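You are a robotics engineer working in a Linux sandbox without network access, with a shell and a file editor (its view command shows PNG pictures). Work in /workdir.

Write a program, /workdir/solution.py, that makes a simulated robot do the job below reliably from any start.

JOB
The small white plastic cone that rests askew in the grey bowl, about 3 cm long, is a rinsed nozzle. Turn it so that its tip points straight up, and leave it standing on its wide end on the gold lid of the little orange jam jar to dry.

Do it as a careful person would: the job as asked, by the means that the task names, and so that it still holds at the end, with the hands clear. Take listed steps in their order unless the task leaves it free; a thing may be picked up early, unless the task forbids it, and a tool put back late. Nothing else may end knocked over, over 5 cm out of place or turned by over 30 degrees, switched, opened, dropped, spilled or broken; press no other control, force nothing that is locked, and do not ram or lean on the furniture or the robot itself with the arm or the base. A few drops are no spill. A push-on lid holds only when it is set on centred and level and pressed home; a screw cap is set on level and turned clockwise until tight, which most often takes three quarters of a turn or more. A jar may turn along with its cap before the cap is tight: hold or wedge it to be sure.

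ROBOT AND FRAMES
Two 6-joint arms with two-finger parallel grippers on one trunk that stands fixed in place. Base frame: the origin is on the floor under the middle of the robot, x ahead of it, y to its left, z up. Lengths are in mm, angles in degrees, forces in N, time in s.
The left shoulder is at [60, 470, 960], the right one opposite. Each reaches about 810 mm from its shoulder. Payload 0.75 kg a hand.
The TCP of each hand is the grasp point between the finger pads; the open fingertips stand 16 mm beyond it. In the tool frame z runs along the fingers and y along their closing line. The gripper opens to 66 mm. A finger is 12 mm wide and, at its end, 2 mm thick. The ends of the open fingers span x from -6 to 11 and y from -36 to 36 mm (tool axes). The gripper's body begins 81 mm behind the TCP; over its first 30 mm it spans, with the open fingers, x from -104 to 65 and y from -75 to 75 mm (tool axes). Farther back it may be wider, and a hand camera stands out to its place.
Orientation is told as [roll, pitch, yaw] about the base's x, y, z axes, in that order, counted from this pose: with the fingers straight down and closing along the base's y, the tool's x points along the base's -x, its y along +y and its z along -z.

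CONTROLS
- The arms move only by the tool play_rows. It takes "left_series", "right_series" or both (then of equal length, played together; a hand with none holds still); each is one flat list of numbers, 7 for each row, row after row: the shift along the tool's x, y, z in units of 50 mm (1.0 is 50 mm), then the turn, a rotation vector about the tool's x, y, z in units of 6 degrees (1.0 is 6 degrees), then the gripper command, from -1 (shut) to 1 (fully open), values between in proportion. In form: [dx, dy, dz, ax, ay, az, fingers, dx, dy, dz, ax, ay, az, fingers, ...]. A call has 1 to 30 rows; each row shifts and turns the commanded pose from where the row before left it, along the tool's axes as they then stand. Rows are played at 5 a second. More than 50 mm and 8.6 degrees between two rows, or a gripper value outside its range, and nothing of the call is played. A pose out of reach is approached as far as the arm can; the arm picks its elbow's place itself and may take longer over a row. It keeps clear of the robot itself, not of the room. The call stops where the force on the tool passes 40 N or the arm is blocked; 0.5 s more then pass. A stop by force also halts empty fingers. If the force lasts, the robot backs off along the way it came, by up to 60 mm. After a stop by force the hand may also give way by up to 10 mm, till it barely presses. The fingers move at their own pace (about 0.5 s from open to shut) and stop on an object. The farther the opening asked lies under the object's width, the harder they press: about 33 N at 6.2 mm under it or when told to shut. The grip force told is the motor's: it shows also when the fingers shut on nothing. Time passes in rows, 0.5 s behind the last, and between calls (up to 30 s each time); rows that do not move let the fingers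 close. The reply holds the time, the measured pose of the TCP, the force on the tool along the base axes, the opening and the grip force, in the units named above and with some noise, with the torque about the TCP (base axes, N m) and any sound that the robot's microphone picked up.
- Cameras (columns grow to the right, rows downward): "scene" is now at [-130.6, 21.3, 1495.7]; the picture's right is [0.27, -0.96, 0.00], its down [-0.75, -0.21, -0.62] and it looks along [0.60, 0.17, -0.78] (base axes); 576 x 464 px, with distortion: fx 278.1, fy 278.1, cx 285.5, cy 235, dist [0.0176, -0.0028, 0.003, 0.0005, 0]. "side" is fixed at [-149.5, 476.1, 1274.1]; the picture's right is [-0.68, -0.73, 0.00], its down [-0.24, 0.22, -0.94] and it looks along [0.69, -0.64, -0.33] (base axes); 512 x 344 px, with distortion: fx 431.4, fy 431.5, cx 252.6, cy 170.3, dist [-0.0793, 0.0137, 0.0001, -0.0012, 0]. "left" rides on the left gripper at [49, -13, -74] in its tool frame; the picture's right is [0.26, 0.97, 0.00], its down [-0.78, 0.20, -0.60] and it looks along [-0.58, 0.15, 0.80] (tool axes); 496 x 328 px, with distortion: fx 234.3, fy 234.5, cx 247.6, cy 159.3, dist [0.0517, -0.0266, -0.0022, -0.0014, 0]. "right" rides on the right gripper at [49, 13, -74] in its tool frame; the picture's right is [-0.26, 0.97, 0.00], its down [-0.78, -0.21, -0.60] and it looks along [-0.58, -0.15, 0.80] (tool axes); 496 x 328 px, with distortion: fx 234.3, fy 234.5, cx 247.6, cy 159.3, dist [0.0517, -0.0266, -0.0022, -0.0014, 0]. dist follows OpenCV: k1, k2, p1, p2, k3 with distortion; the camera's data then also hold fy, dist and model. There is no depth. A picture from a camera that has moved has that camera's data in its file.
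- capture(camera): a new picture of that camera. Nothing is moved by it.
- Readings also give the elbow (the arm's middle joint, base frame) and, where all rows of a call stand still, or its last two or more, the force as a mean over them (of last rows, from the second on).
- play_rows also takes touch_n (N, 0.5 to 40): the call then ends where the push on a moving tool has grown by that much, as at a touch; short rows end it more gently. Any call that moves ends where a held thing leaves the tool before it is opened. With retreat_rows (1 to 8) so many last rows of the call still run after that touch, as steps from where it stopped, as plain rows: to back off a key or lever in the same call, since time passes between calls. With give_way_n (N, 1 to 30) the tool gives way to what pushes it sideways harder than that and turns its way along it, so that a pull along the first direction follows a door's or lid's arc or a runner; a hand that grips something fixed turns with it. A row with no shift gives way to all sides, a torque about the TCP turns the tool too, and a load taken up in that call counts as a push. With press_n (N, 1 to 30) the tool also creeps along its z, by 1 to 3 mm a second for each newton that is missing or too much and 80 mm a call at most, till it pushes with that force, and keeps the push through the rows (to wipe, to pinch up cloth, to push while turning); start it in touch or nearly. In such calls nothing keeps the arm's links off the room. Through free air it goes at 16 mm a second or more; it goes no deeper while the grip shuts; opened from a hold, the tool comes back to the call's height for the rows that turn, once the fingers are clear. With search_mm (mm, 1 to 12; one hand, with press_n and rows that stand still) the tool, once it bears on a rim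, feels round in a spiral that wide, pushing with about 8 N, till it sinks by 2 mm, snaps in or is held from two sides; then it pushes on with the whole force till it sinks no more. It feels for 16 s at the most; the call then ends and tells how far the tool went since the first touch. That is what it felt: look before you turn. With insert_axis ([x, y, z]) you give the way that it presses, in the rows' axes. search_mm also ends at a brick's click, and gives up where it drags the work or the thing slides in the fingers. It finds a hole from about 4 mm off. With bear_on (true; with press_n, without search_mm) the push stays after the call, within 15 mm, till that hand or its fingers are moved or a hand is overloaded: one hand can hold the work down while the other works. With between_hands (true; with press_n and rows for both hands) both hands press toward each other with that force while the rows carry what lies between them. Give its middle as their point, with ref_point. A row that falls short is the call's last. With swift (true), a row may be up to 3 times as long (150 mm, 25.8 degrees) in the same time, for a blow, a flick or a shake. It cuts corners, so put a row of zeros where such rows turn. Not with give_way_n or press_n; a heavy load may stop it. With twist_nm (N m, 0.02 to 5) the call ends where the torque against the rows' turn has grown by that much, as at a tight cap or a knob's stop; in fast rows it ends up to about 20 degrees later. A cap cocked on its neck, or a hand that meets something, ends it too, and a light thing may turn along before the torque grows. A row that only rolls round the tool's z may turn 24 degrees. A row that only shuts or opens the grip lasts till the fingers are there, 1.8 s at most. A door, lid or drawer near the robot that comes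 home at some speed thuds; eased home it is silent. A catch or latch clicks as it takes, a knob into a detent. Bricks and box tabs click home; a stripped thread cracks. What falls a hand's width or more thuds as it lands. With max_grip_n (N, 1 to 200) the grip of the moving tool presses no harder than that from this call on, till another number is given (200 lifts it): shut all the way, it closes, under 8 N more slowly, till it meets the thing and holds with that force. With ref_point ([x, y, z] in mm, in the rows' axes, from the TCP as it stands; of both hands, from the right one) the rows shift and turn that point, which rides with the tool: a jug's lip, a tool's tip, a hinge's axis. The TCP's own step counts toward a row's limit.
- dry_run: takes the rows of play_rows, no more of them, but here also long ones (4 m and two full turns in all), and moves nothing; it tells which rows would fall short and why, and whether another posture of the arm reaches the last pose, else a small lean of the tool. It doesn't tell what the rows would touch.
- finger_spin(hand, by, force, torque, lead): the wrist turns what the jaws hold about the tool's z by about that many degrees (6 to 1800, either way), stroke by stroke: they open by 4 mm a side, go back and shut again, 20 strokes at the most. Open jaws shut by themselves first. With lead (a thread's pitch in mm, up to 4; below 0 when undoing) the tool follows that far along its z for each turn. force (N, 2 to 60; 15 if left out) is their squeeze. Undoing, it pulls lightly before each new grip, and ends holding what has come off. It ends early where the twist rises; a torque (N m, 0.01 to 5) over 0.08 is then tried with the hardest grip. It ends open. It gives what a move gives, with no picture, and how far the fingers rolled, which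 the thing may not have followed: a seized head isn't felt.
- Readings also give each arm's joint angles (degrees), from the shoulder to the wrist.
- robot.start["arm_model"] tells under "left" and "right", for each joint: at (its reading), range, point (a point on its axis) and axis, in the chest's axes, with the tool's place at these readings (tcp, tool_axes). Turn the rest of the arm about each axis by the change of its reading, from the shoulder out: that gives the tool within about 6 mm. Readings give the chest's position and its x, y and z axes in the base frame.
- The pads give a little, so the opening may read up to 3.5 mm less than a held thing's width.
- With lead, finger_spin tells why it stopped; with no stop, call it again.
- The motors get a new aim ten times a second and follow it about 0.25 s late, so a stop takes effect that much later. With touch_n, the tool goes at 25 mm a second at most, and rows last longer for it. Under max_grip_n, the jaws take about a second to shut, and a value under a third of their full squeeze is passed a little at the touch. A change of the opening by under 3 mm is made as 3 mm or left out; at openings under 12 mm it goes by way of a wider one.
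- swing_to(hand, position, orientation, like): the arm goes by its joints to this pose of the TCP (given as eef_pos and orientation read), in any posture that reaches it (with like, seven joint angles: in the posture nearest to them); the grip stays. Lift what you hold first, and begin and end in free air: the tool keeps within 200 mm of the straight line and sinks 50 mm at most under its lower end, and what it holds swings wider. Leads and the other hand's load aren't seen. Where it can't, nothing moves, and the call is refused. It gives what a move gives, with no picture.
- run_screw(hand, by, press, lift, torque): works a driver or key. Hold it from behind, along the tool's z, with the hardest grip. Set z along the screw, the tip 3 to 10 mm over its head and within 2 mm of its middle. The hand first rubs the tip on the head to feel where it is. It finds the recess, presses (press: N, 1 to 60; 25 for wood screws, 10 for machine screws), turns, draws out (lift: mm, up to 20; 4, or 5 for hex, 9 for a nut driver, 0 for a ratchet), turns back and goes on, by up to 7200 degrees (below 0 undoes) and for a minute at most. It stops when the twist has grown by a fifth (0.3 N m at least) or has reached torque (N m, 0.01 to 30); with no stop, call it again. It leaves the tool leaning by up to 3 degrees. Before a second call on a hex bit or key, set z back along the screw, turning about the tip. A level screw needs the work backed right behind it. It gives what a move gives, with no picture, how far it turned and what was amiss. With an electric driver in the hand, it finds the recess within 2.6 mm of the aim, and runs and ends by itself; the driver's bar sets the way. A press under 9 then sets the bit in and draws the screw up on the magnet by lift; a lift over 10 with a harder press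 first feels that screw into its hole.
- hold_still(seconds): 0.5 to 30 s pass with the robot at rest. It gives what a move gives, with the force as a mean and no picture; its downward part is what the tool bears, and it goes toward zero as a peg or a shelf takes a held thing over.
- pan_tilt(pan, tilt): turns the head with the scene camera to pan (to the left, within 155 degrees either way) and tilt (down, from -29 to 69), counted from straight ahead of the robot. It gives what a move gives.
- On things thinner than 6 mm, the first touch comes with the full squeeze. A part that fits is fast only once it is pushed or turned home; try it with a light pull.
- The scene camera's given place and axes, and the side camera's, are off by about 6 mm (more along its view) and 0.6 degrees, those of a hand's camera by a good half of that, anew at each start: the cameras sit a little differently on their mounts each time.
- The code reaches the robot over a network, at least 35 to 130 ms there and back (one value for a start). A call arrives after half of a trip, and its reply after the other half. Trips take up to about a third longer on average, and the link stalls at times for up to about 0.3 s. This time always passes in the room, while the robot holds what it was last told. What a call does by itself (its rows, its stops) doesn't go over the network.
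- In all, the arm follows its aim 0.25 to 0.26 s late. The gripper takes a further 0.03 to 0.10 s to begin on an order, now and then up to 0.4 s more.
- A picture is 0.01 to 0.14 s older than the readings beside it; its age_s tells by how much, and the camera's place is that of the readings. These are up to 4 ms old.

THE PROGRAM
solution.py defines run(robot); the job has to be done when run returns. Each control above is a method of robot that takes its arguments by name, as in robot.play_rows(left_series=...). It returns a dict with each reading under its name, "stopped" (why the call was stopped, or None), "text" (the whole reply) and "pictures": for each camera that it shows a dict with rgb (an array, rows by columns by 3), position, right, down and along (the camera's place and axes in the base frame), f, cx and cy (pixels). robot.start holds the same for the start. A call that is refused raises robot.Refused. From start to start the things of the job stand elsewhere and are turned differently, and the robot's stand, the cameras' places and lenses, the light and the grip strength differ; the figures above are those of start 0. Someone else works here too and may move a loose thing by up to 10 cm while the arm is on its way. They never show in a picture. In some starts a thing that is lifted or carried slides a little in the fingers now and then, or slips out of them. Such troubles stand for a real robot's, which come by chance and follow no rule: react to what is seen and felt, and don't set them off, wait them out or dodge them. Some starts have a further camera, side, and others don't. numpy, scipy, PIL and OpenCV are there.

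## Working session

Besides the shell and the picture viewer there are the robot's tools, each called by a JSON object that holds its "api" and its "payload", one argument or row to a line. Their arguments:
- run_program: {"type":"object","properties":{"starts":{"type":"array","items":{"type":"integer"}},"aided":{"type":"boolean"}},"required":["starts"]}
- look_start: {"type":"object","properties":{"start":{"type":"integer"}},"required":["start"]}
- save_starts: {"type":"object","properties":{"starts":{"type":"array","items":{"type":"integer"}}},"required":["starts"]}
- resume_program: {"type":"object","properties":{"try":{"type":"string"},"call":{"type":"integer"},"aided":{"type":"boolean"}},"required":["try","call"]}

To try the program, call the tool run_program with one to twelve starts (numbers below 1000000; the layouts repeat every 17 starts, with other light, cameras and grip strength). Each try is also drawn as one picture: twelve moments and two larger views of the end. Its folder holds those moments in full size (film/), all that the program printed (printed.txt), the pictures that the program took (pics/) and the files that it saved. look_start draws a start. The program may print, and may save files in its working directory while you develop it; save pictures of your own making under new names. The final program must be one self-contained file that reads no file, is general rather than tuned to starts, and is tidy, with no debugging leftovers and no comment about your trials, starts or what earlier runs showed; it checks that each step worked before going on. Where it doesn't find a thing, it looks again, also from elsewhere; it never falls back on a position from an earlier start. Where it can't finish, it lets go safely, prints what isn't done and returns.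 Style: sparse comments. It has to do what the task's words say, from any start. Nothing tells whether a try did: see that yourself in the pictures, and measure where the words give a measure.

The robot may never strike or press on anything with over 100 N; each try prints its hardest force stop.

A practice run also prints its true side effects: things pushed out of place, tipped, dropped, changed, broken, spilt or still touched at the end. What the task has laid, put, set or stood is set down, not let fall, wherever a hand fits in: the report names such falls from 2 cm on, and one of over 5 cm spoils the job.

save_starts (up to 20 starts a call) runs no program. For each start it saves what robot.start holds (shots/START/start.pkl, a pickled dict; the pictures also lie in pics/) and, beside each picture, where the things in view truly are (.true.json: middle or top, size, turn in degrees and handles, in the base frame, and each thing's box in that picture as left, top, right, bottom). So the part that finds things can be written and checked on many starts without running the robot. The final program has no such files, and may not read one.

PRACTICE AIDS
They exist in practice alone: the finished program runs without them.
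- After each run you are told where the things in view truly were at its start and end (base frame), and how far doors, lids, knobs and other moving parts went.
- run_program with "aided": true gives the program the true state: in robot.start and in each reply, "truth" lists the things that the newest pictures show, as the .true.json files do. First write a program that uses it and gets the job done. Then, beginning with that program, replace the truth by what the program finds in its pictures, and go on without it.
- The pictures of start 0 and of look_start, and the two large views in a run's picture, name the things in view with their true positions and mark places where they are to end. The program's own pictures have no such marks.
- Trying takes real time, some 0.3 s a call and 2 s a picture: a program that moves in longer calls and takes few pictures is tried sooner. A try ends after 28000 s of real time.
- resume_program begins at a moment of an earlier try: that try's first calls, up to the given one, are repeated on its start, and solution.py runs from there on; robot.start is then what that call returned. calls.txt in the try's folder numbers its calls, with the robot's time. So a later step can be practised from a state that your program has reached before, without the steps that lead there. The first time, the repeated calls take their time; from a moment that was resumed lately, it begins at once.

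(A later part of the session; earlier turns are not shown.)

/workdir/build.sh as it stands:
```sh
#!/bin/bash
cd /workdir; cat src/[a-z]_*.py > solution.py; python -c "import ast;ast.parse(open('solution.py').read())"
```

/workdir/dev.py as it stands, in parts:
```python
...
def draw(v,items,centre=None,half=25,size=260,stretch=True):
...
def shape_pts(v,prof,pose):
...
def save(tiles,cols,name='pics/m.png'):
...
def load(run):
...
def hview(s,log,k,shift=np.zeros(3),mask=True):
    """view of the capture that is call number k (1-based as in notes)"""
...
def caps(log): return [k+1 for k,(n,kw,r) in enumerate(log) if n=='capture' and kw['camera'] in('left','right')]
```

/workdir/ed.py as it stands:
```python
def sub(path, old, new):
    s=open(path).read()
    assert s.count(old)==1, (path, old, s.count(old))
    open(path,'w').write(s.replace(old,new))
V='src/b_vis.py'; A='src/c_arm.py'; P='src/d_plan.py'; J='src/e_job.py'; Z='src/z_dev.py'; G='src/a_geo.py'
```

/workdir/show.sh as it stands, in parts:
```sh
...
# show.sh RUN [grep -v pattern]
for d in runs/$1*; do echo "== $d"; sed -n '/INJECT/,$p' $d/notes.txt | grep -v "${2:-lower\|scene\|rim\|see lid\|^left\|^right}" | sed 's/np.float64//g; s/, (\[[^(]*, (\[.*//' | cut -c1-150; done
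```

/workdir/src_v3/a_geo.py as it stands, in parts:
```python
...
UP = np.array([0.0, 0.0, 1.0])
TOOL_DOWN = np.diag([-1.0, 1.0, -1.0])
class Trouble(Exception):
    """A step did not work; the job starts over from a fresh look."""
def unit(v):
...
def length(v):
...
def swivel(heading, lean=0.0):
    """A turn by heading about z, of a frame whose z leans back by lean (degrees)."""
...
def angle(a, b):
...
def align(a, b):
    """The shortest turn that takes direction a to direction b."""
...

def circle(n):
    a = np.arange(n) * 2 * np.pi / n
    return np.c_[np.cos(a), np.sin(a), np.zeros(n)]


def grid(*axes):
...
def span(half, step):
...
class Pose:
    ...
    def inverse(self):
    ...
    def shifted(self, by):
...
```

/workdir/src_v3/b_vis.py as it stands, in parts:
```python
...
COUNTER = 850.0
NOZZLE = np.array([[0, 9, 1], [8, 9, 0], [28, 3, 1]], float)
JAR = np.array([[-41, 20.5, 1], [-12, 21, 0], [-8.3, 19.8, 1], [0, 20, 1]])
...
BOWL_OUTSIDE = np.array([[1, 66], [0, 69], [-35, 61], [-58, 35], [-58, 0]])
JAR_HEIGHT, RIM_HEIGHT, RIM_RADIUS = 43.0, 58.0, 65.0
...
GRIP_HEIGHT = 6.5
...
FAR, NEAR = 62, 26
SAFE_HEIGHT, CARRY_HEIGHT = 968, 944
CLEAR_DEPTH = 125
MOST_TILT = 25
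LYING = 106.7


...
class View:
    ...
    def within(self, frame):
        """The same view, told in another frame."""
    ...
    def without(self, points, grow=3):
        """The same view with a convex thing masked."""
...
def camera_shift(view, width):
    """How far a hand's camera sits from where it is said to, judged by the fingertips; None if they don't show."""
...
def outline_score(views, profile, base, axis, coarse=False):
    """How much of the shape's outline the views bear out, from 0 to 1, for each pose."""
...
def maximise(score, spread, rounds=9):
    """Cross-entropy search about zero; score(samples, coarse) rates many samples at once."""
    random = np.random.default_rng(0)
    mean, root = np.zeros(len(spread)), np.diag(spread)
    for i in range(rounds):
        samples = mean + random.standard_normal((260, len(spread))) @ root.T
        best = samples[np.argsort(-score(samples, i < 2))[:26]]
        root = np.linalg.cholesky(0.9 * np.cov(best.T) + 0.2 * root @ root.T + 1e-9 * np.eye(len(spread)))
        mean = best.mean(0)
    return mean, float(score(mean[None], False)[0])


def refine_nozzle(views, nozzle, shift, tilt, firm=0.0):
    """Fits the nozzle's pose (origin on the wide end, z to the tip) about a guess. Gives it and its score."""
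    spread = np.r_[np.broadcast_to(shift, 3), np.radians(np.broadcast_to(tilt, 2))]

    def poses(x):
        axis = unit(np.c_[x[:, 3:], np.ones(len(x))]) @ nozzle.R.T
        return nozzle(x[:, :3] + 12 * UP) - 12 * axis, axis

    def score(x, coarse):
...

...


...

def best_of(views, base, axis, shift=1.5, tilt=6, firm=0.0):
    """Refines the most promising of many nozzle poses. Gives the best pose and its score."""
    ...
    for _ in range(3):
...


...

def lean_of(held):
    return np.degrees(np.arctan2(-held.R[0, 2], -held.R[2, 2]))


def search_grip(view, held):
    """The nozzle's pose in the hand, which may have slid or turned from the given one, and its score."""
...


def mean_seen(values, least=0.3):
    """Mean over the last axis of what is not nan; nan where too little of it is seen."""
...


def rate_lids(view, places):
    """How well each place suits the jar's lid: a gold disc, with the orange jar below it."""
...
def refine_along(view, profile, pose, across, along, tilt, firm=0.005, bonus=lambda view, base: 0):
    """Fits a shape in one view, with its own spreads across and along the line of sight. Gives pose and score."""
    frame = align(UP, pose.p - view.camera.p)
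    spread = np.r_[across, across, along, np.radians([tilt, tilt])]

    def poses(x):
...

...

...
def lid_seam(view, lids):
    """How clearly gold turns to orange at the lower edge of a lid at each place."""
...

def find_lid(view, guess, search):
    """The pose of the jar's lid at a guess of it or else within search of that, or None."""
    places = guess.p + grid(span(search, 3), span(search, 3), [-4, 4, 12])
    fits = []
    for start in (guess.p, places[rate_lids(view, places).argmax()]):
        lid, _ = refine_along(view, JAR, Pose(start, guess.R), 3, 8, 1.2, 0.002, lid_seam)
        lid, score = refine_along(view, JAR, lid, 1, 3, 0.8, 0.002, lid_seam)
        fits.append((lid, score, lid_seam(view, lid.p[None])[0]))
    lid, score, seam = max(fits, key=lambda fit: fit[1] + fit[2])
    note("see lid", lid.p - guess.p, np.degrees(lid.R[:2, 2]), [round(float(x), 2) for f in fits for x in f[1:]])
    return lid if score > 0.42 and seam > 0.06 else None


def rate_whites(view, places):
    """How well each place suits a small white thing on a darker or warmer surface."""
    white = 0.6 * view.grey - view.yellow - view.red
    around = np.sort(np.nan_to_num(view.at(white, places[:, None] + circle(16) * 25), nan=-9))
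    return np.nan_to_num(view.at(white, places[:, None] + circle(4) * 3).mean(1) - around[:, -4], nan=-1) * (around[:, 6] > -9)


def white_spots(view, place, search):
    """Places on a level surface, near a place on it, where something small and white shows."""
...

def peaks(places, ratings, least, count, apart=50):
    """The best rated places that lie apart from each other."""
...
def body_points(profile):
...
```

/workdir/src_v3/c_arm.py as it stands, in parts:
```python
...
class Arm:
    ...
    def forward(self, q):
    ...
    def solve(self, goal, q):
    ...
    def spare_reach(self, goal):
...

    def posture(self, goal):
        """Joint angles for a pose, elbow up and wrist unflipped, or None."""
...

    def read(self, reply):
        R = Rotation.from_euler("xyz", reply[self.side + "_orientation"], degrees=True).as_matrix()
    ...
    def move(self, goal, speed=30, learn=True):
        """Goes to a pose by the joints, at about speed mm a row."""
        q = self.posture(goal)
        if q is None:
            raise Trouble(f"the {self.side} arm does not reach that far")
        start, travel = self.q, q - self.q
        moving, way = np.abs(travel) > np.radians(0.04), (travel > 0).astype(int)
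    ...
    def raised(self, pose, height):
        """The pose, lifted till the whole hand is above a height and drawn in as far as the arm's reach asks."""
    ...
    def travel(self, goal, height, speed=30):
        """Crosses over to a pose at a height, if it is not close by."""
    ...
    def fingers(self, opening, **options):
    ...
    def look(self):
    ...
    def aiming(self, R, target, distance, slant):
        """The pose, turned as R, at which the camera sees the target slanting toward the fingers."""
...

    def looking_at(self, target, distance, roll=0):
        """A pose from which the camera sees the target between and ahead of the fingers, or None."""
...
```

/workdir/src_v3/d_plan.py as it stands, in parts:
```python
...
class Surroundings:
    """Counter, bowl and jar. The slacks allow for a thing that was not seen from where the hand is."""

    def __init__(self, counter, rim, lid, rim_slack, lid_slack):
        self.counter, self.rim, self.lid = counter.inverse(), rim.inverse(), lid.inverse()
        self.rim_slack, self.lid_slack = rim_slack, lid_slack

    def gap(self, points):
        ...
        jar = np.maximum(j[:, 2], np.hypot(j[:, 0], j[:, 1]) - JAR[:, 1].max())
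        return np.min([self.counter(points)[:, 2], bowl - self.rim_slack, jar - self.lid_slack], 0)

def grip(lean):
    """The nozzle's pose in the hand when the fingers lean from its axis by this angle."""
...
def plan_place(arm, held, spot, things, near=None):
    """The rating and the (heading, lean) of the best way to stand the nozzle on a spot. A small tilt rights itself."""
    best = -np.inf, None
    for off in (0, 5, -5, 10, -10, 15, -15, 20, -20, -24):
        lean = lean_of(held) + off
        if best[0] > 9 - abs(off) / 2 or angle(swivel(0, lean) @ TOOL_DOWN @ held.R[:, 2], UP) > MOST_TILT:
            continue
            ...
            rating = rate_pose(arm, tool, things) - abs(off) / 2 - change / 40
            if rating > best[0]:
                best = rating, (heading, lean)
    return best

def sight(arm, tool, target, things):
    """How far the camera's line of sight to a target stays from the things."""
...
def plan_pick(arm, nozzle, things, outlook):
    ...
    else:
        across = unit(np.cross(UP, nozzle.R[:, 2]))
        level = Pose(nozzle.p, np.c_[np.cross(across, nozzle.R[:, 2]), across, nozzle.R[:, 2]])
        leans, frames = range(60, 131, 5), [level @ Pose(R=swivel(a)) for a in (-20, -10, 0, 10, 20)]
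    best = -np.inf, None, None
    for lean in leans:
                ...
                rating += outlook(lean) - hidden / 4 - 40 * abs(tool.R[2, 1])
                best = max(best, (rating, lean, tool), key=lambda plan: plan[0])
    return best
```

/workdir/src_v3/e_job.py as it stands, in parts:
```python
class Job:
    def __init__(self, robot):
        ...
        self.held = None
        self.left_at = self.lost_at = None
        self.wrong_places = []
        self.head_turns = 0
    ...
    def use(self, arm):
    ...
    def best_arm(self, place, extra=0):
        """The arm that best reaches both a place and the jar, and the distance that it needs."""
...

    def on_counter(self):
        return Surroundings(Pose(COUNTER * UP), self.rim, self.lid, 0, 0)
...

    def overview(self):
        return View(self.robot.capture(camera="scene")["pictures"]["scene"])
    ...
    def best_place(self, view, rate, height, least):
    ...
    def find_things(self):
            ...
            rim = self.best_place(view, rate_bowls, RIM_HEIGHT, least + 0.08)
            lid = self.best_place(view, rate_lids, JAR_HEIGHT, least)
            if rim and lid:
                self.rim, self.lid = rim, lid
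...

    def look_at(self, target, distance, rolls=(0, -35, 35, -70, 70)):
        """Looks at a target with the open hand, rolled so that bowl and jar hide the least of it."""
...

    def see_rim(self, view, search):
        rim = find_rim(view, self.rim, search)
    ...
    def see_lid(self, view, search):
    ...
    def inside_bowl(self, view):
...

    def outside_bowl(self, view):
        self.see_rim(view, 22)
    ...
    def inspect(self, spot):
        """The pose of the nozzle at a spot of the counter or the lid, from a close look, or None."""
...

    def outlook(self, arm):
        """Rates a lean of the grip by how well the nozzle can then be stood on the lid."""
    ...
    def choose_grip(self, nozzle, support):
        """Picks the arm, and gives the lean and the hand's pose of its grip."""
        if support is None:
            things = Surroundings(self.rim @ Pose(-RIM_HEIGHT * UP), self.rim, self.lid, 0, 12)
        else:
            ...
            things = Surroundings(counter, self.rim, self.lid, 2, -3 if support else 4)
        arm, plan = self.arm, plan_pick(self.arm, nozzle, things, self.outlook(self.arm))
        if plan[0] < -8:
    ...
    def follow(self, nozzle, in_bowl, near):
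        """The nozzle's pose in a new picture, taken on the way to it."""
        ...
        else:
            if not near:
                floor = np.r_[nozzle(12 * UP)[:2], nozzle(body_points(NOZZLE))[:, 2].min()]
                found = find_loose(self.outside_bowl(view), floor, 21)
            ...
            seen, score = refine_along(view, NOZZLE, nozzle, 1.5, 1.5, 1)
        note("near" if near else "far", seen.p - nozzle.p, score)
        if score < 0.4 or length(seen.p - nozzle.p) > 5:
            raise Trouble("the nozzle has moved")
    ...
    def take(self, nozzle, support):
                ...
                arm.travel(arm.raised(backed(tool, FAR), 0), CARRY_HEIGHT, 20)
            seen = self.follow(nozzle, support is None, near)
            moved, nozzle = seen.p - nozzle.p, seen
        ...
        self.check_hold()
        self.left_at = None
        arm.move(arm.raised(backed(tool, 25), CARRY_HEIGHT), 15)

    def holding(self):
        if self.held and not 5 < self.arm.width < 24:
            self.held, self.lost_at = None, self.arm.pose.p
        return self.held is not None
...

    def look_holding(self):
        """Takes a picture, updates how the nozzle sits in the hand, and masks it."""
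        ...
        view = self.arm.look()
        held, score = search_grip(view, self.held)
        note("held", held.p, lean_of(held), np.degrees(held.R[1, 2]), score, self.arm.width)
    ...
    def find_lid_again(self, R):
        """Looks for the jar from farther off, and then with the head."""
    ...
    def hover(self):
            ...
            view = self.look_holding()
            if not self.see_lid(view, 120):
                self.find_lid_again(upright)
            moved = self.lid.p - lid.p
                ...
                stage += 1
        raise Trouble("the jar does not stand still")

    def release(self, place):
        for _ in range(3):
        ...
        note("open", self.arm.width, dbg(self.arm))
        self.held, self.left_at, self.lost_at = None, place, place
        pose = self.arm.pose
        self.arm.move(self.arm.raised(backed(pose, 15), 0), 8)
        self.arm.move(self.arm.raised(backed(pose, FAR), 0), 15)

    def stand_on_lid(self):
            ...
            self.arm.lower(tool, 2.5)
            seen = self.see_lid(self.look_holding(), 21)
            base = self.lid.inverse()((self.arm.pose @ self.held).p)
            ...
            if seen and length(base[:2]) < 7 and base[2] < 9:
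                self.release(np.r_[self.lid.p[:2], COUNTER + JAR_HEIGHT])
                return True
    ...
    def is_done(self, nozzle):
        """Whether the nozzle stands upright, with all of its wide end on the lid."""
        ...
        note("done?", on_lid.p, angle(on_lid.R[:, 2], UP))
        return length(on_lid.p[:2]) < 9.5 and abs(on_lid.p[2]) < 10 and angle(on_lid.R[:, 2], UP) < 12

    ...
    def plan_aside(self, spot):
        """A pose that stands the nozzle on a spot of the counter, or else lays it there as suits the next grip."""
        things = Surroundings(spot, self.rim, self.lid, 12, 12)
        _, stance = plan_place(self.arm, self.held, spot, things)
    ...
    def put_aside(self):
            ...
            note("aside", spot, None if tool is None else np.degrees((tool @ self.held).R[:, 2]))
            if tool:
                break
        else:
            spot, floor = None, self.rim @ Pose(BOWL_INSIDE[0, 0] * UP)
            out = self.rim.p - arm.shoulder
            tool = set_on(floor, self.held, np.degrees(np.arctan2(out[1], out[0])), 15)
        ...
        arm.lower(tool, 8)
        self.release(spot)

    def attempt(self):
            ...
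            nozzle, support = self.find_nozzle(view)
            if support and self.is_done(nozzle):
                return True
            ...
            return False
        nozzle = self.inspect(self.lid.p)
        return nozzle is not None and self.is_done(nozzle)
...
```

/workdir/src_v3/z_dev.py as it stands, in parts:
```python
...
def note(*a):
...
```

```bash
cd /workdir && ls runs/009* | head -20; d=$(ls -d runs/009* | head -1); cat $d/notes.txt | cut -c1-170 | sed 's/np.float64//g'; cat t9.py; cat t21.py
```

```text
runs/009_start17:
calls.txt
film
film.png
log.pkl
notes.txt
pics
printed.txt
solution.py

runs/009_start20:
calls.txt
film
film.png
log.pkl
notes.txt
pics
printed.txt
solution.py

[3] scene [array([460., 208., 908.])] [0.43, 0.25]
[3] scene [array([448., -72., 893.])] [0.28, 0.16]
[5] rim [-1.49 -6.54 -1.46] [-1.88  2.81]
[9] rim [-3.57  3.54 -2.  ] [-1.46  2.83]
[12] rim [ 2.6  -0.96  0.73] [-1.72  2.8 ]
[12] in bowl [  9.77 -27.8  -48.62] [-6.91 13.21 55.32] 0.72 [0.77 0.65 0.74]
[12] grip left ((-2.8783470939705906), 13) [-51.58  -1.34   2.91]
[17] rim [-1.87 -0.44  1.22] [-1.51  2.95]
[17] far [1.17 2.6  0.48] 0.21
[17] TROUBLE the nozzle has moved
[20] scene [array([456., 208., 908.])] [0.46, 0.26]
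[20] scene [array([448., -76., 893.])] [0.26, 0.17]
[20] strays [] 0.06
[23] rim [ 3.3  -6.48 -1.83] [-1.83  2.71]
[27] rim [-4.31  3.06 -1.15] [-1.49  2.83]
[30] rim [ 2.52 -0.74 -0.17] [-1.71  2.8 ]
[30] in bowl [  3.21   4.4  -50.76] [-0.01  0.22 57.3 ] 0.73 [0.73 0.74 0.72]
[30] grip left ((8.359427464983687), 23) [29.24 -0.28 19.62]
[34] rim [ 1.41  3.75 -0.97] [-2.11  1.89]
[34] far [-0.32 -0.19 -0.13] 0.75
[36] rim [0.46 0.15 0.09] [-2.21  1.93]
[36] far [-0.19  0.15  0.11] 0.77
[38] near [1.33 1.06 1.15] 0.68
[40] at grasp [ 0.22 -0.    0.6 ] [([464, 203, 871], 0), ([447, -78, 872], 0), ([460, 199, 880], 0)]
[41] width 16.80 [([464, 202, 871], 0), ([447, -78, 872], 0), ([459, 201, 880], 0)]
[42] INJECT jar [426.62   9.77 893.  ]
[43] held [ 3.85  0.15 18.69] 24.06 -0.31 0.68 16.80
[43] stance 6.42 (-24, (24.063676207275133))
[45] held [ 3.29  0.45 19.41] 24.07 -0.43 0.70 16.80
[45] see lid [ 27.55 -78.19  -8.15] [0.78 1.73] [0.14, -0.0, 0.58, 0.15]
[45] stance 1.93 (-36, (34.07076355420648))
[47] held [ 3.29  0.42 19.33] 24.36 -0.23 0.70 16.80
[47] see lid [-4.98  0.62  2.12] [2.49 2.32] [0.69, 0.17, 0.69, 0.17]
[47] stance 2.18 (-36, (34.35617239552046))
[49] held [ 3.18  0.31 19.69] 24.52 -0.11 0.69 16.80
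[49] see lid [ 0.95 -0.99  0.34] [2.29 2.33] [0.66, 0.19, 0.66, 0.19]
[51] held [ 3.15  0.46 19.59] 23.95 -0.54 0.66 16.80
[51] see lid [-0.12  0.49  2.38] [4.54 3.2 ] [0.59, 0.19, 0.58, 0.19]
[53] lower 2.50 [-0.17  0.91  0.97] [([442, -75, 909], 13), ([447, -78, 872], 0), ([459, 201, 880], 0)]
[54] lower 0.00 [0.23 0.51 0.97] [([442, -75, 909], 14), ([447, -78, 872], 0), ([459, 201, 880], 0)]
[55] lower -2.50 [0.93 0.31 0.17] [([444, -76, 908], 9), ([447, -78, 872], 0), ([459, 201, 880], 0)]
[56] lower -5.00 [ 1.13 -0.09  0.17] [([444, -77, 908], 9), ([447, -78, 872], 0), ([459, 201, 880], 0)]
[58] held [ 3.61  0.27 18.49] 27.33 -0.32 0.64 16.80
[58] see lid [ 0.9  -0.09  0.45] [2.82 2.68] [0.58, 0.16, 0.58, 0.16]
[58] base over lid [-0.99  0.54  2.21] [([445, -76, 910], 9), ([447, -78, 872], 0), ([459, 201, 880], 0)]
[59] open 27.70 [([447, -78, 907], 0), ([447, -78, 872], 0), ([459, 201, 880], 0)]
[62] loose [-3. -6.  0.] 0.53 [-4.48 -2.1  -0.25] [ 4.42  2.4  57.07] 0.73
[62] see lid [-4.46 -1.58 -0.61] [3.65 4.13] [0.38, 0.13, 0.47, 0.06]
[62] done? [-0.04 -0.54  0.32] 1.90
from dev import *
class Rb: pass
rnd=np.random.default_rng(int(sys.argv[1]))
for st in map(int,sys.argv[2:]) if sys.argv[2:] else range(17):
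    s=pickle.load(open(f'shots/{st}/start.pkl','rb')); rb=Rb(); rb.start=s
    T={t['name']:t for t in json.load(open(f'shots/{st}/pics/000_scene.true.json'))['things']}
    e=rnd.normal(0,4,3)
    b=np.array(T['bowl']['centre'])+[0,0,28.]+e; j=np.array(T['apricot jam jar']['centre'])+[0,0,21.]+e
    J=Job(rb); J.rim=Pose(b,turn(np.r_[rnd.normal(0,.03,2),0])); J.lid=Pose(j); arm=J.arm=J.best_arm(b,40)[0]; J.first_view=View(s['pictures']['scene'])
    p,n=bowl_floor(np.array([7.,-28.5])); noz=J.rim@Pose(p,align(UP,n))
    t=time.time()
    W=Surroundings(J.rim@Pose(-58*UP),J.rim,Pose(j),0,12)
    r,lean,tool=plan_pick(arm,noz,W,J.outlook(arm))
    if tool is None: print(st,arm.side,'none'); continue
    r2,stance=plan_place(arm,grip(lean),J.lid,J.around_jar())
    print(st,arm.side,'%.1f'%r,lean,np.degrees([np.arctan2(tool.R[1,2],tool.R[0,2]),tool.R[2,1],np.arccos(-tool.R[2,2])]),'%d'%arm.spare_reach(tool),'gap %.1f'%(W.gap(tool(arm.body[0]))-arm.body[1]).min(),'sight %.0f'%sight(arm,backed(tool,NEAR),noz(6.5*UP),W),'| %.1f'%r2,stance and (stance[0],round(stance[1]),int(arm.spare_reach(set_on(J.lid,grip(lean),*stance)))),'%.1fs'%(time.time()-t))
exec(open('dev.py').read())
class Rb: pass
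tiles=[]
s,log=load('010_start39')
for k in (53,68):
    v=hview(s,log,k); T=truth(log[k-1][2]); c=np.array(T['sealant nozzle']['centre'],float)
    spot=white_spots(v,c-14*UP,24)[0]
    tiles.append(draw(v,[],spot+10*UP,28,300))
    up=best_of([v.within(Pose(spot))],*flat_floor(grid(span(16,2),span(16,2))))
    p,sc=refine_along(v,NOZZLE,Pose(spot)@up[0],1,6,2,0.002); print(k,up[1],sc,np.degrees(p.R[:,2]),p.p-spot)
    tiles.append(draw(v,[(shape_pts(v,NOZZLE,p),(255,0,0))],spot+10*UP,28,300))
s,log=load('010_start38')
for k in (136,141,148,164):
    v=hview(s,log,k); T=truth(log[k-1][2]); c=np.array(T['apricot jam jar']['centre'],float)+21*UP
    lid=find_lid(v,Pose(c),30); print(k,lid and lid.p-c)
    lid=lid or Pose(c)
    tiles.append(draw(v,[(shape_pts(v,JAR,lid),(0,255,255))],lid.p-10*UP,34,300))
save(tiles,4)
# leans used for looking into the bowl
for st in range(17):
    s=pickle.load(open(f'shots/{st}/start.pkl','rb')); rb=Rb(); rb.start=s
    T={t['name']:t for t in json.load(open(f'shots/{st}/pics/000_scene.true.json'))['things']}
    b=np.array(T['bowl']['centre'])+[0,0,28.]; J=Job(rb); J.lid=Pose(np.array(T['apricot jam jar']['centre'])+[0,0,21.]); arm=J.best_arm(b,40)[0]
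    print([round(angle(-arm.looking_at(b-28*UP,190,r).R[:,2],UP)) for r in (-38,38,0)],end=' ')
```

```bash
cd /workdir && cat > t22.py <<'EOF'
exec(open('dev.py').read())
import re
tiles=[]
for run,ks in (('010_start35',(80,87)),('010_start38',(79,86))):
    s,log=load(run); notes=open(f'runs/{run}/notes.txt').read()
    arm_shift=None
    for k in caps(log):
        v=hview(s,log,k)
        if v.w>25 and log[k-1][1]['camera']==log[ks[0]-1][1]['camera']:
            arm_shift=camera_shift(v,v.w)
            if arm_shift is not None: break
    held=None
    for k in ks:
        m=re.search(r'\[%d\] held \[(.*?)\] (\S+) (\S+)'%k,notes)
        p=np.array(m[1].split(),float); g=grip(float(m[2])); h=Pose(p,g.R)
        v=hview(s,log,k,arm_shift); vt=v.within(v.tool); vt.free=np.ones_like(v.free)
        if held is None: held=h
        kept=refine_nozzle([vt],held,1.2,4,0.004); print(run,k,lean_of(kept[0]),kept[1],kept[0].p)
        f=search_grip(v,held); print('   ',lean_of(f[0]),f[1])
        tiles.append(draw(vt,[],held(10*UP),30,300))
        tiles.append(draw(vt,[(shape_pts(vt,NOZZLE,kept[0]),(255,0,0)),(shape_pts(vt,NOZZLE,f[0]),(0,0,255))],held(10*UP),30,300))
save(tiles,4)
EOF
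python t22.py
```

```text
010_start35 80 99.43987934285988 0.6785244885974258 [10.   0.8 11.5]
    99.43987934285988 0.6785244885974258
010_start35 87 96.60123018836552 0.4684517665280523 [10.6  0.5 11. ]
    67.16861498564752 0.5861095693904395
010_start38 79 91.54623601821481 0.666637277159527 [ 8.1  0.6 10.5]
    91.54623601821481 0.666637277159527
010_start38 86 86.57245949179915 0.5254924731002054 [ 6.5  0.5 12.8]
    127.3835676134268 0.6506289018167032
```

View /workdir/pics/m.png

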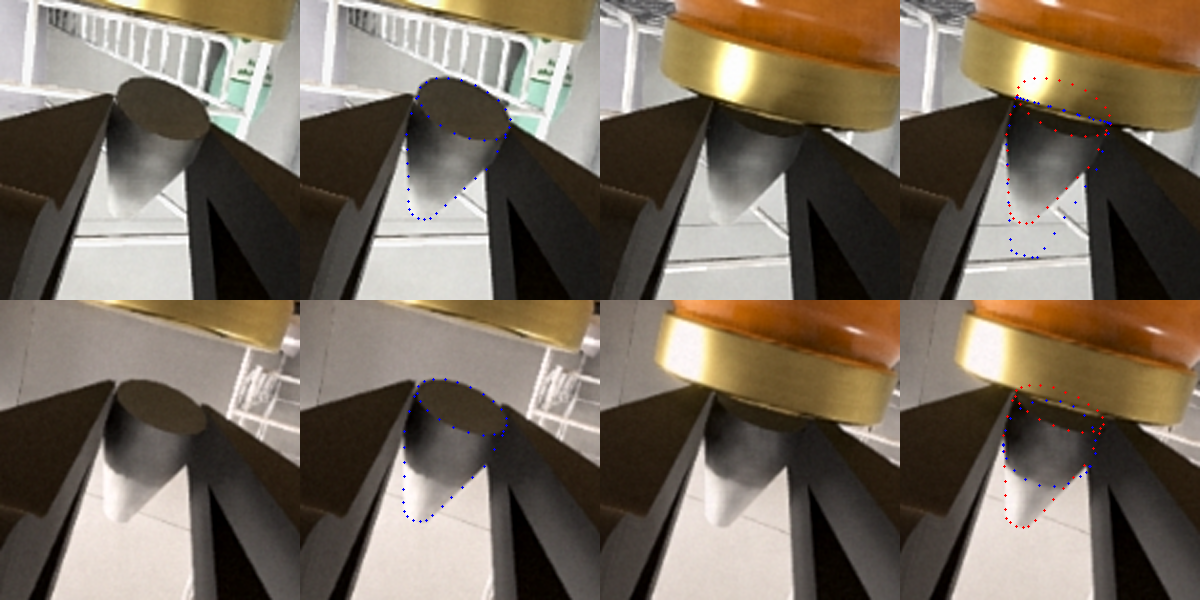

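```bash
cd /workdir && cat > e1.py <<'EOF'
from ed import *
# geometry
sub(G,'''def circle(n):''','''def pointing(axis):
    """A frame with this z whose y is level."""
    return swivel(np.degrees(np.arctan2(axis[1], axis[0])), -angle(axis, UP))


def circle(n):''')
# vision
sub(V,'''SAFE_HEIGHT, CARRY_HEIGHT = 968, 944
CLEAR_DEPTH = 125
''','''SAFE_HEIGHT, CARRY_HEIGHT, LOOK_HEIGHT = 968, 944, 930
CLEAR_DEPTH = 160
''')
s=open(V).read()
a=s.index('def best_of('); b=s.index('def lean_of(')
s=s[:a]+'''def resting(floor, spots):
    """Nozzle poses on a floor, as wide ends and axes: those that stand on the spots, and those that lie across them."""
    headings = np.tile(circle(20)[:, :2], (len(spots[::2]), 1))
    middles = np.repeat(spots[::2], 20, 0)
    (wide, n0), (tip, n1) = floor(middles - 12 * headings), floor(middles + 15 * headings)
    return floor(spots), (wide + 9 * n0, unit(tip + 3 * n1 - wide - 9 * n0))


def promising(views, base, axis, count=3):
    """The few of many nozzle poses that suit the views best and differ from each other."""
    score, poses = outline_score(views, NOZZLE, base, axis, True), []
    for _ in range(count):
        k = score.argmax()
        poses.append(Pose(base[k], pointing(axis[k])))
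        score[(np.linalg.norm(base - base[k], axis=1) < 6) & (axis @ axis[k] > 0.85)] = -1
    return poses


def best(fits):
    return max(fits, key=lambda fit: fit[1])


def find_in_bowl(views):
    """The nozzle's best pose in views that are told in the frame of the bowl's rim, and its score."""
    spots = grid(span(44, 2), span(44, 2))
    return best(refine_nozzle(views, pose, 1.5, 6)
                for poses in resting(bowl_floor, spots[np.linalg.norm(spots, axis=1) < 44])
                for pose in promising(views, *poses))


'''+s[b:]
a=s.index('def search_grip('); b=s.index('def mean_seen(')
s=s[:a]+'''def find_in_hand(view, held, anywhere):
    """The nozzle's pose in the hand and its score: close to the given pose, or wherever it may have slid."""
    view = view.within(view.tool)
    view.free = np.ones_like(view.free)
    kept = refine_nozzle([view], held, 1.2, 4, 0.004)
    if not anywhere:
        return kept
    lean, skew, x, z = grid(np.radians(span(42, 7)), np.radians(span(14, 7)), span(6, 1.5), span(9, 1.5)).T
    lean += np.radians(lean_of(held))
    axis = -np.c_[np.sin(lean) * np.cos(skew), np.sin(skew), np.cos(lean) * np.cos(skew)]
    base = held(GRIP_HEIGHT * UP) * [1, 0, 1] + np.c_[x, 0 * x, z] - GRIP_HEIGHT * axis
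    slid = best(refine_nozzle([view], pose, 1.2, 4, 0.004) for pose in promising([view], base, axis))
    return slid if slid[1] > kept[1] + 0.04 else kept


'''+s[b:]
a=s.index('def white_spots('); b=s.index('def peaks(')
s=s[:a]+'''def white_spots(view, floor, search):
    """Places on a flat floor, within search of its origin, where something small and white shows."""
    offsets = grid(span(search, 3), span(search, 3), [0])
    places = floor(offsets[np.linalg.norm(offsets, axis=1) <= search])
    return peaks(places, rate_whites(view, places + 10 * UP), 0.15, 2, 25)


def find_loose(view, floor, search, doubt):
    """The nozzle's pose on a flat floor whose distance is known to within doubt, or None."""
    standing, lying = resting(flat_floor, grid(span(16, 2), span(16, 2)))
    for spot in white_spots(view, floor, search):
        there = Pose(spot, floor.R)
        fits = [best(refine_along(view, NOZZLE, there @ pose, 1.5, doubt, [2, swing])
                     for pose in promising([view.within(there)], *poses))
                for poses, swing in ((standing, 2), (lying, 6))]
        nozzle, score = fits[fits[1][1] > fits[0][1] + 0.03]
        white = rate_whites(view, nozzle([10 * UP]))[0]
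        note("loose", spot - floor.p, white, nozzle.p - floor.p, np.degrees(nozzle.R[:, 2]), fits[0][1], fits[1][1])
        if score + 0.3 * min(white, 0.6) > 0.72:
            return nozzle
    return None


'''+s[b:]
open(V,'w').write(s)
sub(V,'np.radians([tilt, tilt])]','np.radians(np.broadcast_to(tilt, 2))]')
sub(V,'np.r_[np.broadcast_to(shift, 3), np.radians(np.broadcast_to(tilt, 2))]','np.r_[shift, shift, shift, np.radians([tilt, tilt])]')
sub(V,'''        best = samples[np.argsort(-score(samples, i < 2))[:26]]
        root = np.linalg.cholesky(0.9 * np.cov(best.T) + 0.2 * root @ root.T + 1e-9 * np.eye(len(spread)))
        mean = best.mean(0)''','''        elite = samples[np.argsort(-score(samples, i < 2))[:26]]
        root = np.linalg.cholesky(0.9 * np.cov(elite.T) + 0.2 * root @ root.T + 1e-9 * np.eye(len(spread)))
        mean = elite.mean(0)''')
s=open(V).read()
a=s.index('def find_lid('); b=s.index('def rate_whites(')
s=s[:a]+'''def find_lid(view, guess, search):
    """The pose of the jar's lid at a guess of it or else within search of that, or None.

    With no search the guess's distance is kept, as the hand hides too much of a close lid to judge that.
    """
    places = guess.p + grid(span(search, 3), span(search, 3), [-4, 4, 12])
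    starts, along = ([guess.p, places[rate_lids(view, places).argmax()]], 8) if search else ([guess.p], 0.7)
    fits = []
    for start in starts:
        lid, _ = refine_along(view, JAR, Pose(start, guess.R), 3, along, 1.2, 0.002, lid_seam)
        lid, score = refine_along(view, JAR, lid, 1, 0.4 * along, 0.8, 0.002, lid_seam)
        fits.append((lid, score, lid_seam(view, lid.p[None])[0]))
    lid, score, seam = max(fits, key=lambda fit: fit[1] + fit[2])
    note("see lid", lid.p - guess.p, np.degrees(lid.R[:2, 2]), [round(float(x), 2) for f in fits for x in f[1:]])
    return lid if score > 0.42 and seam > 0.06 else None


'''+s[b:]
open(V,'w').write(s)

# arm
s=open(A).read()
a=s.index('    def posture('); b=s.index('    def read(')
s=s[:a]+'''    def joints_for(self, goal):
        """Joint angles for a pose, elbow up and wrist unflipped, or None."""
        out, was = goal(self.wrist) - self.shoulder, self.points[4] - self.shoulder
        waist = self.zero[0] + (np.arctan2(out[1], out[0]) - np.arctan2(was[1], was[0])) * self.axes[0, 2]
        q = np.r_[waist, np.radians([15, 85, 0, 60, 0])]
        tool, jacobian = self.forward(q)
        x = align(goal.R[:, 2], tool.R[:, 2]) @ goal.R[:, 0]
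        q[5] = np.arctan2(np.cross(tool.R[:, 0], x) @ jacobian[3:, 5] / 200, tool.R[:, 0] @ x)
        q = self.solve(goal, q)
        return None if q is None else (q + np.pi) % (2 * np.pi) - np.pi

    def posture(self, goal):
        """Joint angles for a pose if they leave room to move on from it, or None."""
        q = self.joints_for(goal) if self.spare_reach(goal) > 0 else None
        if q is None or np.any(q < self.limits[:, 0] + 0.1) or np.any(q > self.limits[:, 1] - 0.1):
            return None
        roll, pitch, spin = np.degrees(q[3:])
        return q if abs(roll) < 100 and 12 < pitch < 110 and abs(spin) < 150 else None

'''+s[b:]
a=s.index('    def looking_at(')
s=s[:a]+'''    def looking_at(self, target, distance, swing=0, least_lean=0, roll=0):
        """A pose from which the camera sees the target between and ahead of the fingers, or None."""
        out = target - self.shoulder
        for lean in range(least_lean, 61, 5):
            R = swivel(np.degrees(np.arctan2(out[1], out[0])) + swing, lean) @ swivel(roll) @ TOOL_DOWN
            pose = self.aiming(R, target, distance, 0.47)
            if self.spare_reach(pose) > self.reserve + 20 and self.posture(pose) is not None:
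                return self.raised(pose, LOOK_HEIGHT)
        return None
'''
open(A,'w').write(s)
sub(A,'''        q = self.posture(goal)
        if q is None:
            raise Trouble(f"the {self.side} arm does not reach that far")
''','''        q = self.joints_for(goal)
        if q is None:
            raise Trouble(f"the {self.side} arm does not reach that far")
        q = q.clip(self.limits[:, 0] + 0.04, self.limits[:, 1] - 0.04)
''')

# planner
sub(P,'''    """Counter, bowl and jar. The slacks allow for a thing that was not seen from where the hand is."""

    def __init__(self, counter, rim, lid, rim_slack, lid_slack):
        self.counter, self.rim, self.lid = counter.inverse(), rim.inverse(), lid.inverse()
        self.rim_slack, self.lid_slack = rim_slack, lid_slack
''','''    """Counter, bowl, jar and what stands behind them. The slacks allow for things not seen from where the hand is."""

    def __init__(self, counter, rim, lid, back, rim_slack, lid_slack):
        self.counter, self.rim, self.lid = counter.inverse(), rim.inverse(), lid.inverse()
        self.back, self.rim_slack, self.lid_slack = back, rim_slack, lid_slack
''')
sub(P,'''        return np.min([self.counter(points)[:, 2], bowl - self.rim_slack, jar - self.lid_slack], 0)''',
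'''        gaps = self.counter(points)[:, 2], bowl - self.rim_slack, jar - self.lid_slack, self.back - points[:, 0]
        return np.min(gaps, 0)''')
sub(P,'''        across = unit(np.cross(UP, nozzle.R[:, 2]))
        level = Pose(nozzle.p, np.c_[np.cross(across, nozzle.R[:, 2]), across, nozzle.R[:, 2]])
''','''        level = Pose(nozzle.p, pointing(nozzle.R[:, 2]))
''')
s=open(P).read()
s=s.replace('    best = -np.inf, None, None','    plan = -np.inf, None, None').replace('''                best = max(best, (rating, lean, tool), key=lambda plan: plan[0])
    return best''','''                if rating > plan[0]:
                    plan = rating, lean, tool
    return plan''')
s=s.replace('    best = -np.inf, None\n','    plan = -np.inf, None\n').replace('if best[0] > 9','if plan[0] > 9').replace('''            if rating > best[0]:
                best = rating, (heading, lean)
    return best''','''            if rating > plan[0]:
                plan = rating, (heading, lean)
    return plan''')
open(P,'w').write(s)
EOF
python e1.py && grep -n "best" src/d_plan.py src/b_vis.py | head -30
```

```text
src/d_plan.py:64:    """The rating and the (heading, lean) of the best way to stand the nozzle on a spot. A small tilt rights itself."""
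src/d_plan.py:86:    """The rating, the lean and the hand's pose of the best grip; outlook(lean) rates what can follow it."""
src/b_vis.py:117:    best = offsets[k + 1] + 0.25 * np.clip((a - c) / (a - 2 * b + c - 1e-6), -1, 1)
src/b_vis.py:118:    return uv + best[:, None] * normal, (b > 4) & (np.nan_to_num(sample(view.free, uv)) > 0.99)
src/b_vis.py:266:    """The few of many nozzle poses that suit the views best and differ from each other."""
src/b_vis.py:275:def best(fits):
src/b_vis.py:280:    """The nozzle's best pose in views that are told in the frame of the bowl's rim, and its score."""
src/b_vis.py:282:    return best(refine_nozzle(views, pose, 1.5, 6)
src/b_vis.py:302:    slid = best(refine_nozzle([view], pose, 1.2, 4, 0.004) for pose in promising([view], base, axis))
src/b_vis.py:401:        fits = [best(refine_along(view, NOZZLE, there @ pose, 1.5, doubt, [2, swing])
src/b_vis.py:413:    """The best rated places that lie apart from each other."""
```

```bash
cd /workdir && cat > e2.py <<'EOF'
from ed import *
sub(V,'    best = offsets[k + 1]','    step = offsets[k + 1]')
sub(V,'uv + best[:, None] * normal','uv + step[:, None] * normal')
sub(V,'def peaks(','''def find_shifted(view, nozzle, search):
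    """The pose of a nozzle that is turned as given and lies within search of the given place."""
    base = nozzle.p + grid(span(search, 2), span(search, 2), [0])
    start = promising([view], base, np.tile(nozzle.R[:, 2], (len(base), 1)), 1)[0]
    return refine_along(view, NOZZLE, start, 1.5, 6, [2, 4])[0]


def peaks(''')
s=open(J).read()
def cut(s,a,b,new):
    i=s.index(a); j=s.index(b,i); return s[:i]+new+s[j:]
s=s.replace('''        self.left_at = self.lost_at = None
''','''        self.last_at = None
        self.left_on = None
''')
s=cut(s,'    def on_counter(','    def overview(','''    def surroundings(self, counter, rim_slack, lid_slack):
        return Surroundings(counter, self.rim, self.lid, self.back, rim_slack, lid_slack)

    def around_jar(self):
        return self.surroundings(self.lid @ Pose(-JAR_HEIGHT * UP), 12, 0)

''')
s=s.replace('''            lid = self.best_place(view, rate_lids, JAR_HEIGHT, least)
''','''            lid = self.lid if self.left_on == "lid" else self.best_place(view, rate_lids, JAR_HEIGHT, least)
''')
s=cut(s,'    def look_at(','    def see_rim(','''    def look_at(self, target, distance, stances):
        """Looks at a target with the open hand, in that stance in which the least is in the way."""
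        arm, things = self.arm, self.surroundings(Pose(COUNTER * UP), 0, 0)
        poses = [pose for pose in (arm.looking_at(target, distance, *stance) for stance in stances) if pose]
        poses = [pose for pose in poses if things.gap(pose(arm.body[0])).min() > 10]
        if not poses:
            return None
        if arm.width < 60:
            arm.fingers(66)
        arm.travel(max(poses, key=lambda pose: min(sight(arm, pose, target, things), 12)), SAFE_HEIGHT)
        return arm.look()

''')
s=cut(s,'    def outside_bowl(','    def outlook(','''    def only_counter(self, view):
        self.see_rim(view, 22)
        self.see_lid(view, 21)
        return view.without(self.rim(body_points(BOWL_OUTSIDE)), 2).without(self.lid(body_points(JAR)), 2)

    def search_bowl(self):
        self.use(self.best_arm(self.rim.p, 40)[0])
        views = []
        for roll in (-38, 38, 0):
            view = self.look_at(self.rim.p - 28 * UP, 190, [(0, 0, roll)])
            if view and not self.see_rim(view, 30 if views else 44):
                self.wrong_places.append(self.rim.p)
                raise Trouble("the bowl is not where it was seen")
            views += [self.inside_bowl(view).within(self.rim)] if view else []
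        if not views:
            self.wrong_places.append(self.rim.p)
            raise Trouble("the hand cannot look into the bowl")
        nozzle, score = find_in_bowl(views)
        each = [outline_score([view], NOZZLE, nozzle.p[None], nozzle.R[None, :, 2])[0] for view in views]
        note("in bowl", nozzle.p, np.degrees(nozzle.R[:, 2]), score, np.array(each))
        if score > 0.5 and min(each) > 0.35:
            return self.rim @ nozzle
        if max(each) > 0.6:
            raise Trouble("the nozzle does not lie still")
        return None

    def search_lid(self):
        """Looks from the side, since from above a standing nozzle is hard to tell from a lying one."""
        seen = 0
        for swing, lean in ((0, 28), (40, 28), (-40, 28), (0, 10)):
            view = self.look_at(self.lid.p + 10 * UP, 170, [(swing, lean)])
            if view and self.see_lid(view, 120):
                nozzle, seen = find_loose(view, self.lid, 18, 1.5), seen + 1
                if nozzle or seen == 2:
                    return nozzle
        if not seen:
            self.left_on = None
            self.wrong_places.append(self.lid.p)
            raise Trouble("the jar is not where it was seen")
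        return None

    def search_counter(self, place):
        """Looks down on the counter about a place, and then from the side at whatever shows white there."""
        place = np.r_[min(place[0], self.back - 40), place[1], COUNTER]
        self.use(self.best_arm(place)[0])
        view = self.look_at(place + 10 * UP, 210, [(swing, lean) for lean in (0, 25) for swing in SWINGS])
        for spot in white_spots(self.only_counter(view), Pose(place), 100) if view else []:
            note("white", spot)
            view = self.look_at(spot + 10 * UP, 170, [(swing, lean) for lean in (28, 10) for swing in SWINGS])
            nozzle = view and find_loose(self.only_counter(view), Pose(spot), 24, 8)
            if nozzle:
                return nozzle
        return None

    def strays(self, view):
        """Places on the counter where something small and white has turned up."""
        places = grid(np.arange(160, self.back, 3), span(600, 3), [COUNTER + 10])
        places = places[np.linalg.norm((places - self.rim.p)[:, :2], axis=1) < 450]
        earlier = np.max([rate_whites(self.first_view, places + by) for by in [0, *circle(6) * 7]], 0)
        ratings = rate_whites(view, places) - 1.5 * earlier.clip(0)
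        note("strays", peaks(places, ratings, 0.12, 3), ratings.max())
        return peaks(places, ratings, 0.12, 3)

    def searches(self, view):
        """Searches one place after the other, the likeliest first. Yields what was found there, and on what."""
        if self.left_on == "lid":
            yield self.search_lid(), "lid"
        if self.left_on == "counter":
            yield self.search_counter(self.last_at), "counter"
        self.left_on = None
        for place in self.strays(view) if self.last_at is not None else []:
            yield self.search_counter(place), "counter"
        yield self.search_bowl(), "bowl"
        middle = self.rim.p if self.last_at is None else self.last_at
        yield self.search_counter(middle), "counter"
        self.use(self.best_arm(self.lid.p)[0])
        yield self.search_lid(), "lid"
        for place in middle + circle(6) * 140:
            yield self.search_counter(place), "counter"

    def find_nozzle(self, view):
        """Gives the nozzle's pose as the working arm sees it, and what it rests on."""
        for nozzle, support in self.searches(view):
            if nozzle:
                self.left_on, self.last_at = support, nozzle.p
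                return nozzle, support
        raise Trouble("the nozzle does not show")

''')
s=cut(s,'        if support is None:\n            things','        arm, plan = self.arm, plan_pick','''        floor = Pose(nozzle(body_points(NOZZLE))[:, 2].min() * UP)
        things = {"bowl": self.surroundings(self.rim @ Pose(-RIM_HEIGHT * UP), 0, 12),
                  "lid": self.surroundings(floor.shifted(-JAR_HEIGHT * UP), 6, -3),
                  "counter": self.surroundings(floor, 2, 4)}[support]
''')
s=cut(s,'''            if not near:
                floor =''','        note("near" if','''            start = nozzle if near else find_shifted(view, nozzle, 16)
            seen, score = refine_along(view, NOZZLE, start, 1.5, 1.5, 1)
''')
s=s.replace('if score < 0.4 or length(seen.p - nozzle.p) > 5:','if score < 0.4 or length(seen.p - nozzle.p) > (5 if near or in_bowl else 25):')
s=s.replace('self.follow(nozzle, support is None, near)','self.follow(nozzle, support == "bowl", near)')
s=s.replace('''        self.left_at = None
        arm.move''','''        self.left_on = None
        arm.move''')
s=s.replace('self.held, self.lost_at = None, self.arm.pose.p','self.held, self.last_at = None, self.arm.pose.p')
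s=s.replace('def look_holding(self):','def look_holding(self, anywhere=True):').replace('search_grip(view, self.held)','find_in_hand(view, self.held, anywhere)')
s=cut(s,'''            if not self.see_lid(view, 120):
                self.find_lid_again''','        raise Trouble("the jar does not stand still")','''            if not (stage == 2 and self.see_lid(view, 0) or self.see_lid(view, 120)):
                self.find_lid_again(upright)
            moved = length(self.lid.p - lid.p)
            if moved > 30:
                stage = 0
            elif angle(self.held.R[:, 2], held.R[:, 2]) > 6:
                stage = 1
            elif moved < (30, 6, 8)[stage]:
                stage += 1
''')
s=s.replace('def release(self, place):','def release(self, support):').replace('self.held, self.left_at, self.lost_at = None, place, place\n        pose = self.arm.pose\n','pose = self.arm.pose\n        self.held, self.left_on, self.last_at = None, support, pose.p\n')
s=s.replace('self.see_lid(self.look_holding(), 21)','self.see_lid(self.look_holding(anywhere=False), 0)')
s=s.replace('self.release(np.r_[self.lid.p[:2], COUNTER + JAR_HEIGHT])','self.release("lid")')
s=s.replace('return length(on_lid.p[:2]) < 9.5 and abs(on_lid.p[2]) < 10 and angle(on_lid.R[:, 2], UP) < 12','return length(on_lid.p[:2]) < 10 and angle(on_lid.R[:, 2], UP) < 20')
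s=s.replace('things = Surroundings(spot, self.rim, self.lid, 12, 12)','things = self.surroundings(spot, 12, 12)')
s=s.replace('''            if tool:
                break
        else:
            spot, floor = None, self.rim''','''            if tool:
                support = "counter"
                break
        else:
            support, floor = "bowl", self.rim''').replace('self.release(spot)','self.release(support)')
s=s.replace('if support and self.is_done(nozzle):','if support == "lid" and self.is_done(nozzle):')
s=s.replace('nozzle = self.inspect(self.lid.p)','nozzle = self.search_lid()')
open(J,'w').write(s)
sub(V,'MOST_TILT = 25\n','MOST_TILT = 25\nSWINGS = 0, -35, 35, -70, 70\n')
sub('t9.py','Surroundings(J.rim@Pose(-58*UP),J.rim,Pose(j),0,12)','J.surroundings(J.rim@Pose(-58*UP),0,12)')
sub('t9.py','J.lid=Pose(j);','J.lid=Pose(j); J.back=b[0]+CLEAR_DEPTH;')
EOF
python e2.py && ./build.sh && python t9.py 1
```

```text
0 left -2.1 13 [-64.7  -2.2   5.2] 94 gap 1.7 sight 21 | -3.7 (-36, 33, 19) 0.4s
1 left 10.5 13 [-63.3  -0.7   2.3] 147 gap 1.7 sight 21 | 8.8 (-12, 13, 43) 0.5s
2 left 9.8 13 [-51.4  -1.8   3.8] 148 gap 1.7 sight 21 | 8.8 (-12, 13, 76) 0.5s
3 right 11.1 13 [-63.8  -1.2   4.5] 34 gap 1.7 sight 21 | 8.9 (12, 13, 92) 0.4s
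4 right 9.6 13 [-51.3  -0.5   3.2] 23 gap 1.6 sight 21 | 8.6 (12, 13, 218) 0.4s
5 right 9.8 13 [-63.3  -0.7   2.6] 23 gap 1.7 sight 22 | 8.7 (12, 13, 149) 0.4s
6 left 3.2 13 [21.2 -2.7  2.9] 33 gap 1.7 sight 21 | 3.0 (-24, 18, 16) 0.5s
7 left 0.7 13 [-31.4  -3.6   4.2] 35 gap 1.7 sight 21 | 1.0 (-36, 23, 26) 0.5s
8 left 7.6 13 [-68.4  -0.9   4.6] 89 gap 1.7 sight 21 | 6.1 (-12, 13, 17) 0.5s
9 left 10.6 13 [-89.7   0.3   1.7] 127 gap 1.7 sight 21 | 8.8 (-12, 13, 53) 0.6s
10 left 10.2 13 [-89.5   0.6   3.5] 193 gap 1.7 sight 21 | 8.6 (-12, 13, 62) 0.6s
11 left 10.5 13 [-66.7  -1.2   5.3] 185 gap 1.7 sight 21 | 8.9 (-12, 13, 100) 0.5s
12 right 9.2 13 [-75.4  -0.4   4.7] 15 gap 1.7 sight 21 | 8.8 (12, 13, 194) 0.4s
13 right -1.0 18 [-7.6 -9.2  9.5] 10 gap -0.5 sight 18 | 8.7 (12, 18, 171) 0.2s
14 right 11.9 13 [-51.6  -0.8   1.8] 108 gap 1.7 sight 22 | 8.7 (12, 13, 248) 0.5s
15 left 9.6 13 [-51.3  -1.8   3.7] 175 gap 1.7 sight 21 | 8.7 (-12, 13, 98) 0.6s
16 left 8.0 13 [-63.4  -2.2   5.1] 108 gap 1.7 sight 21 | 6.4 (-12, 13, 20) 0.5s
```

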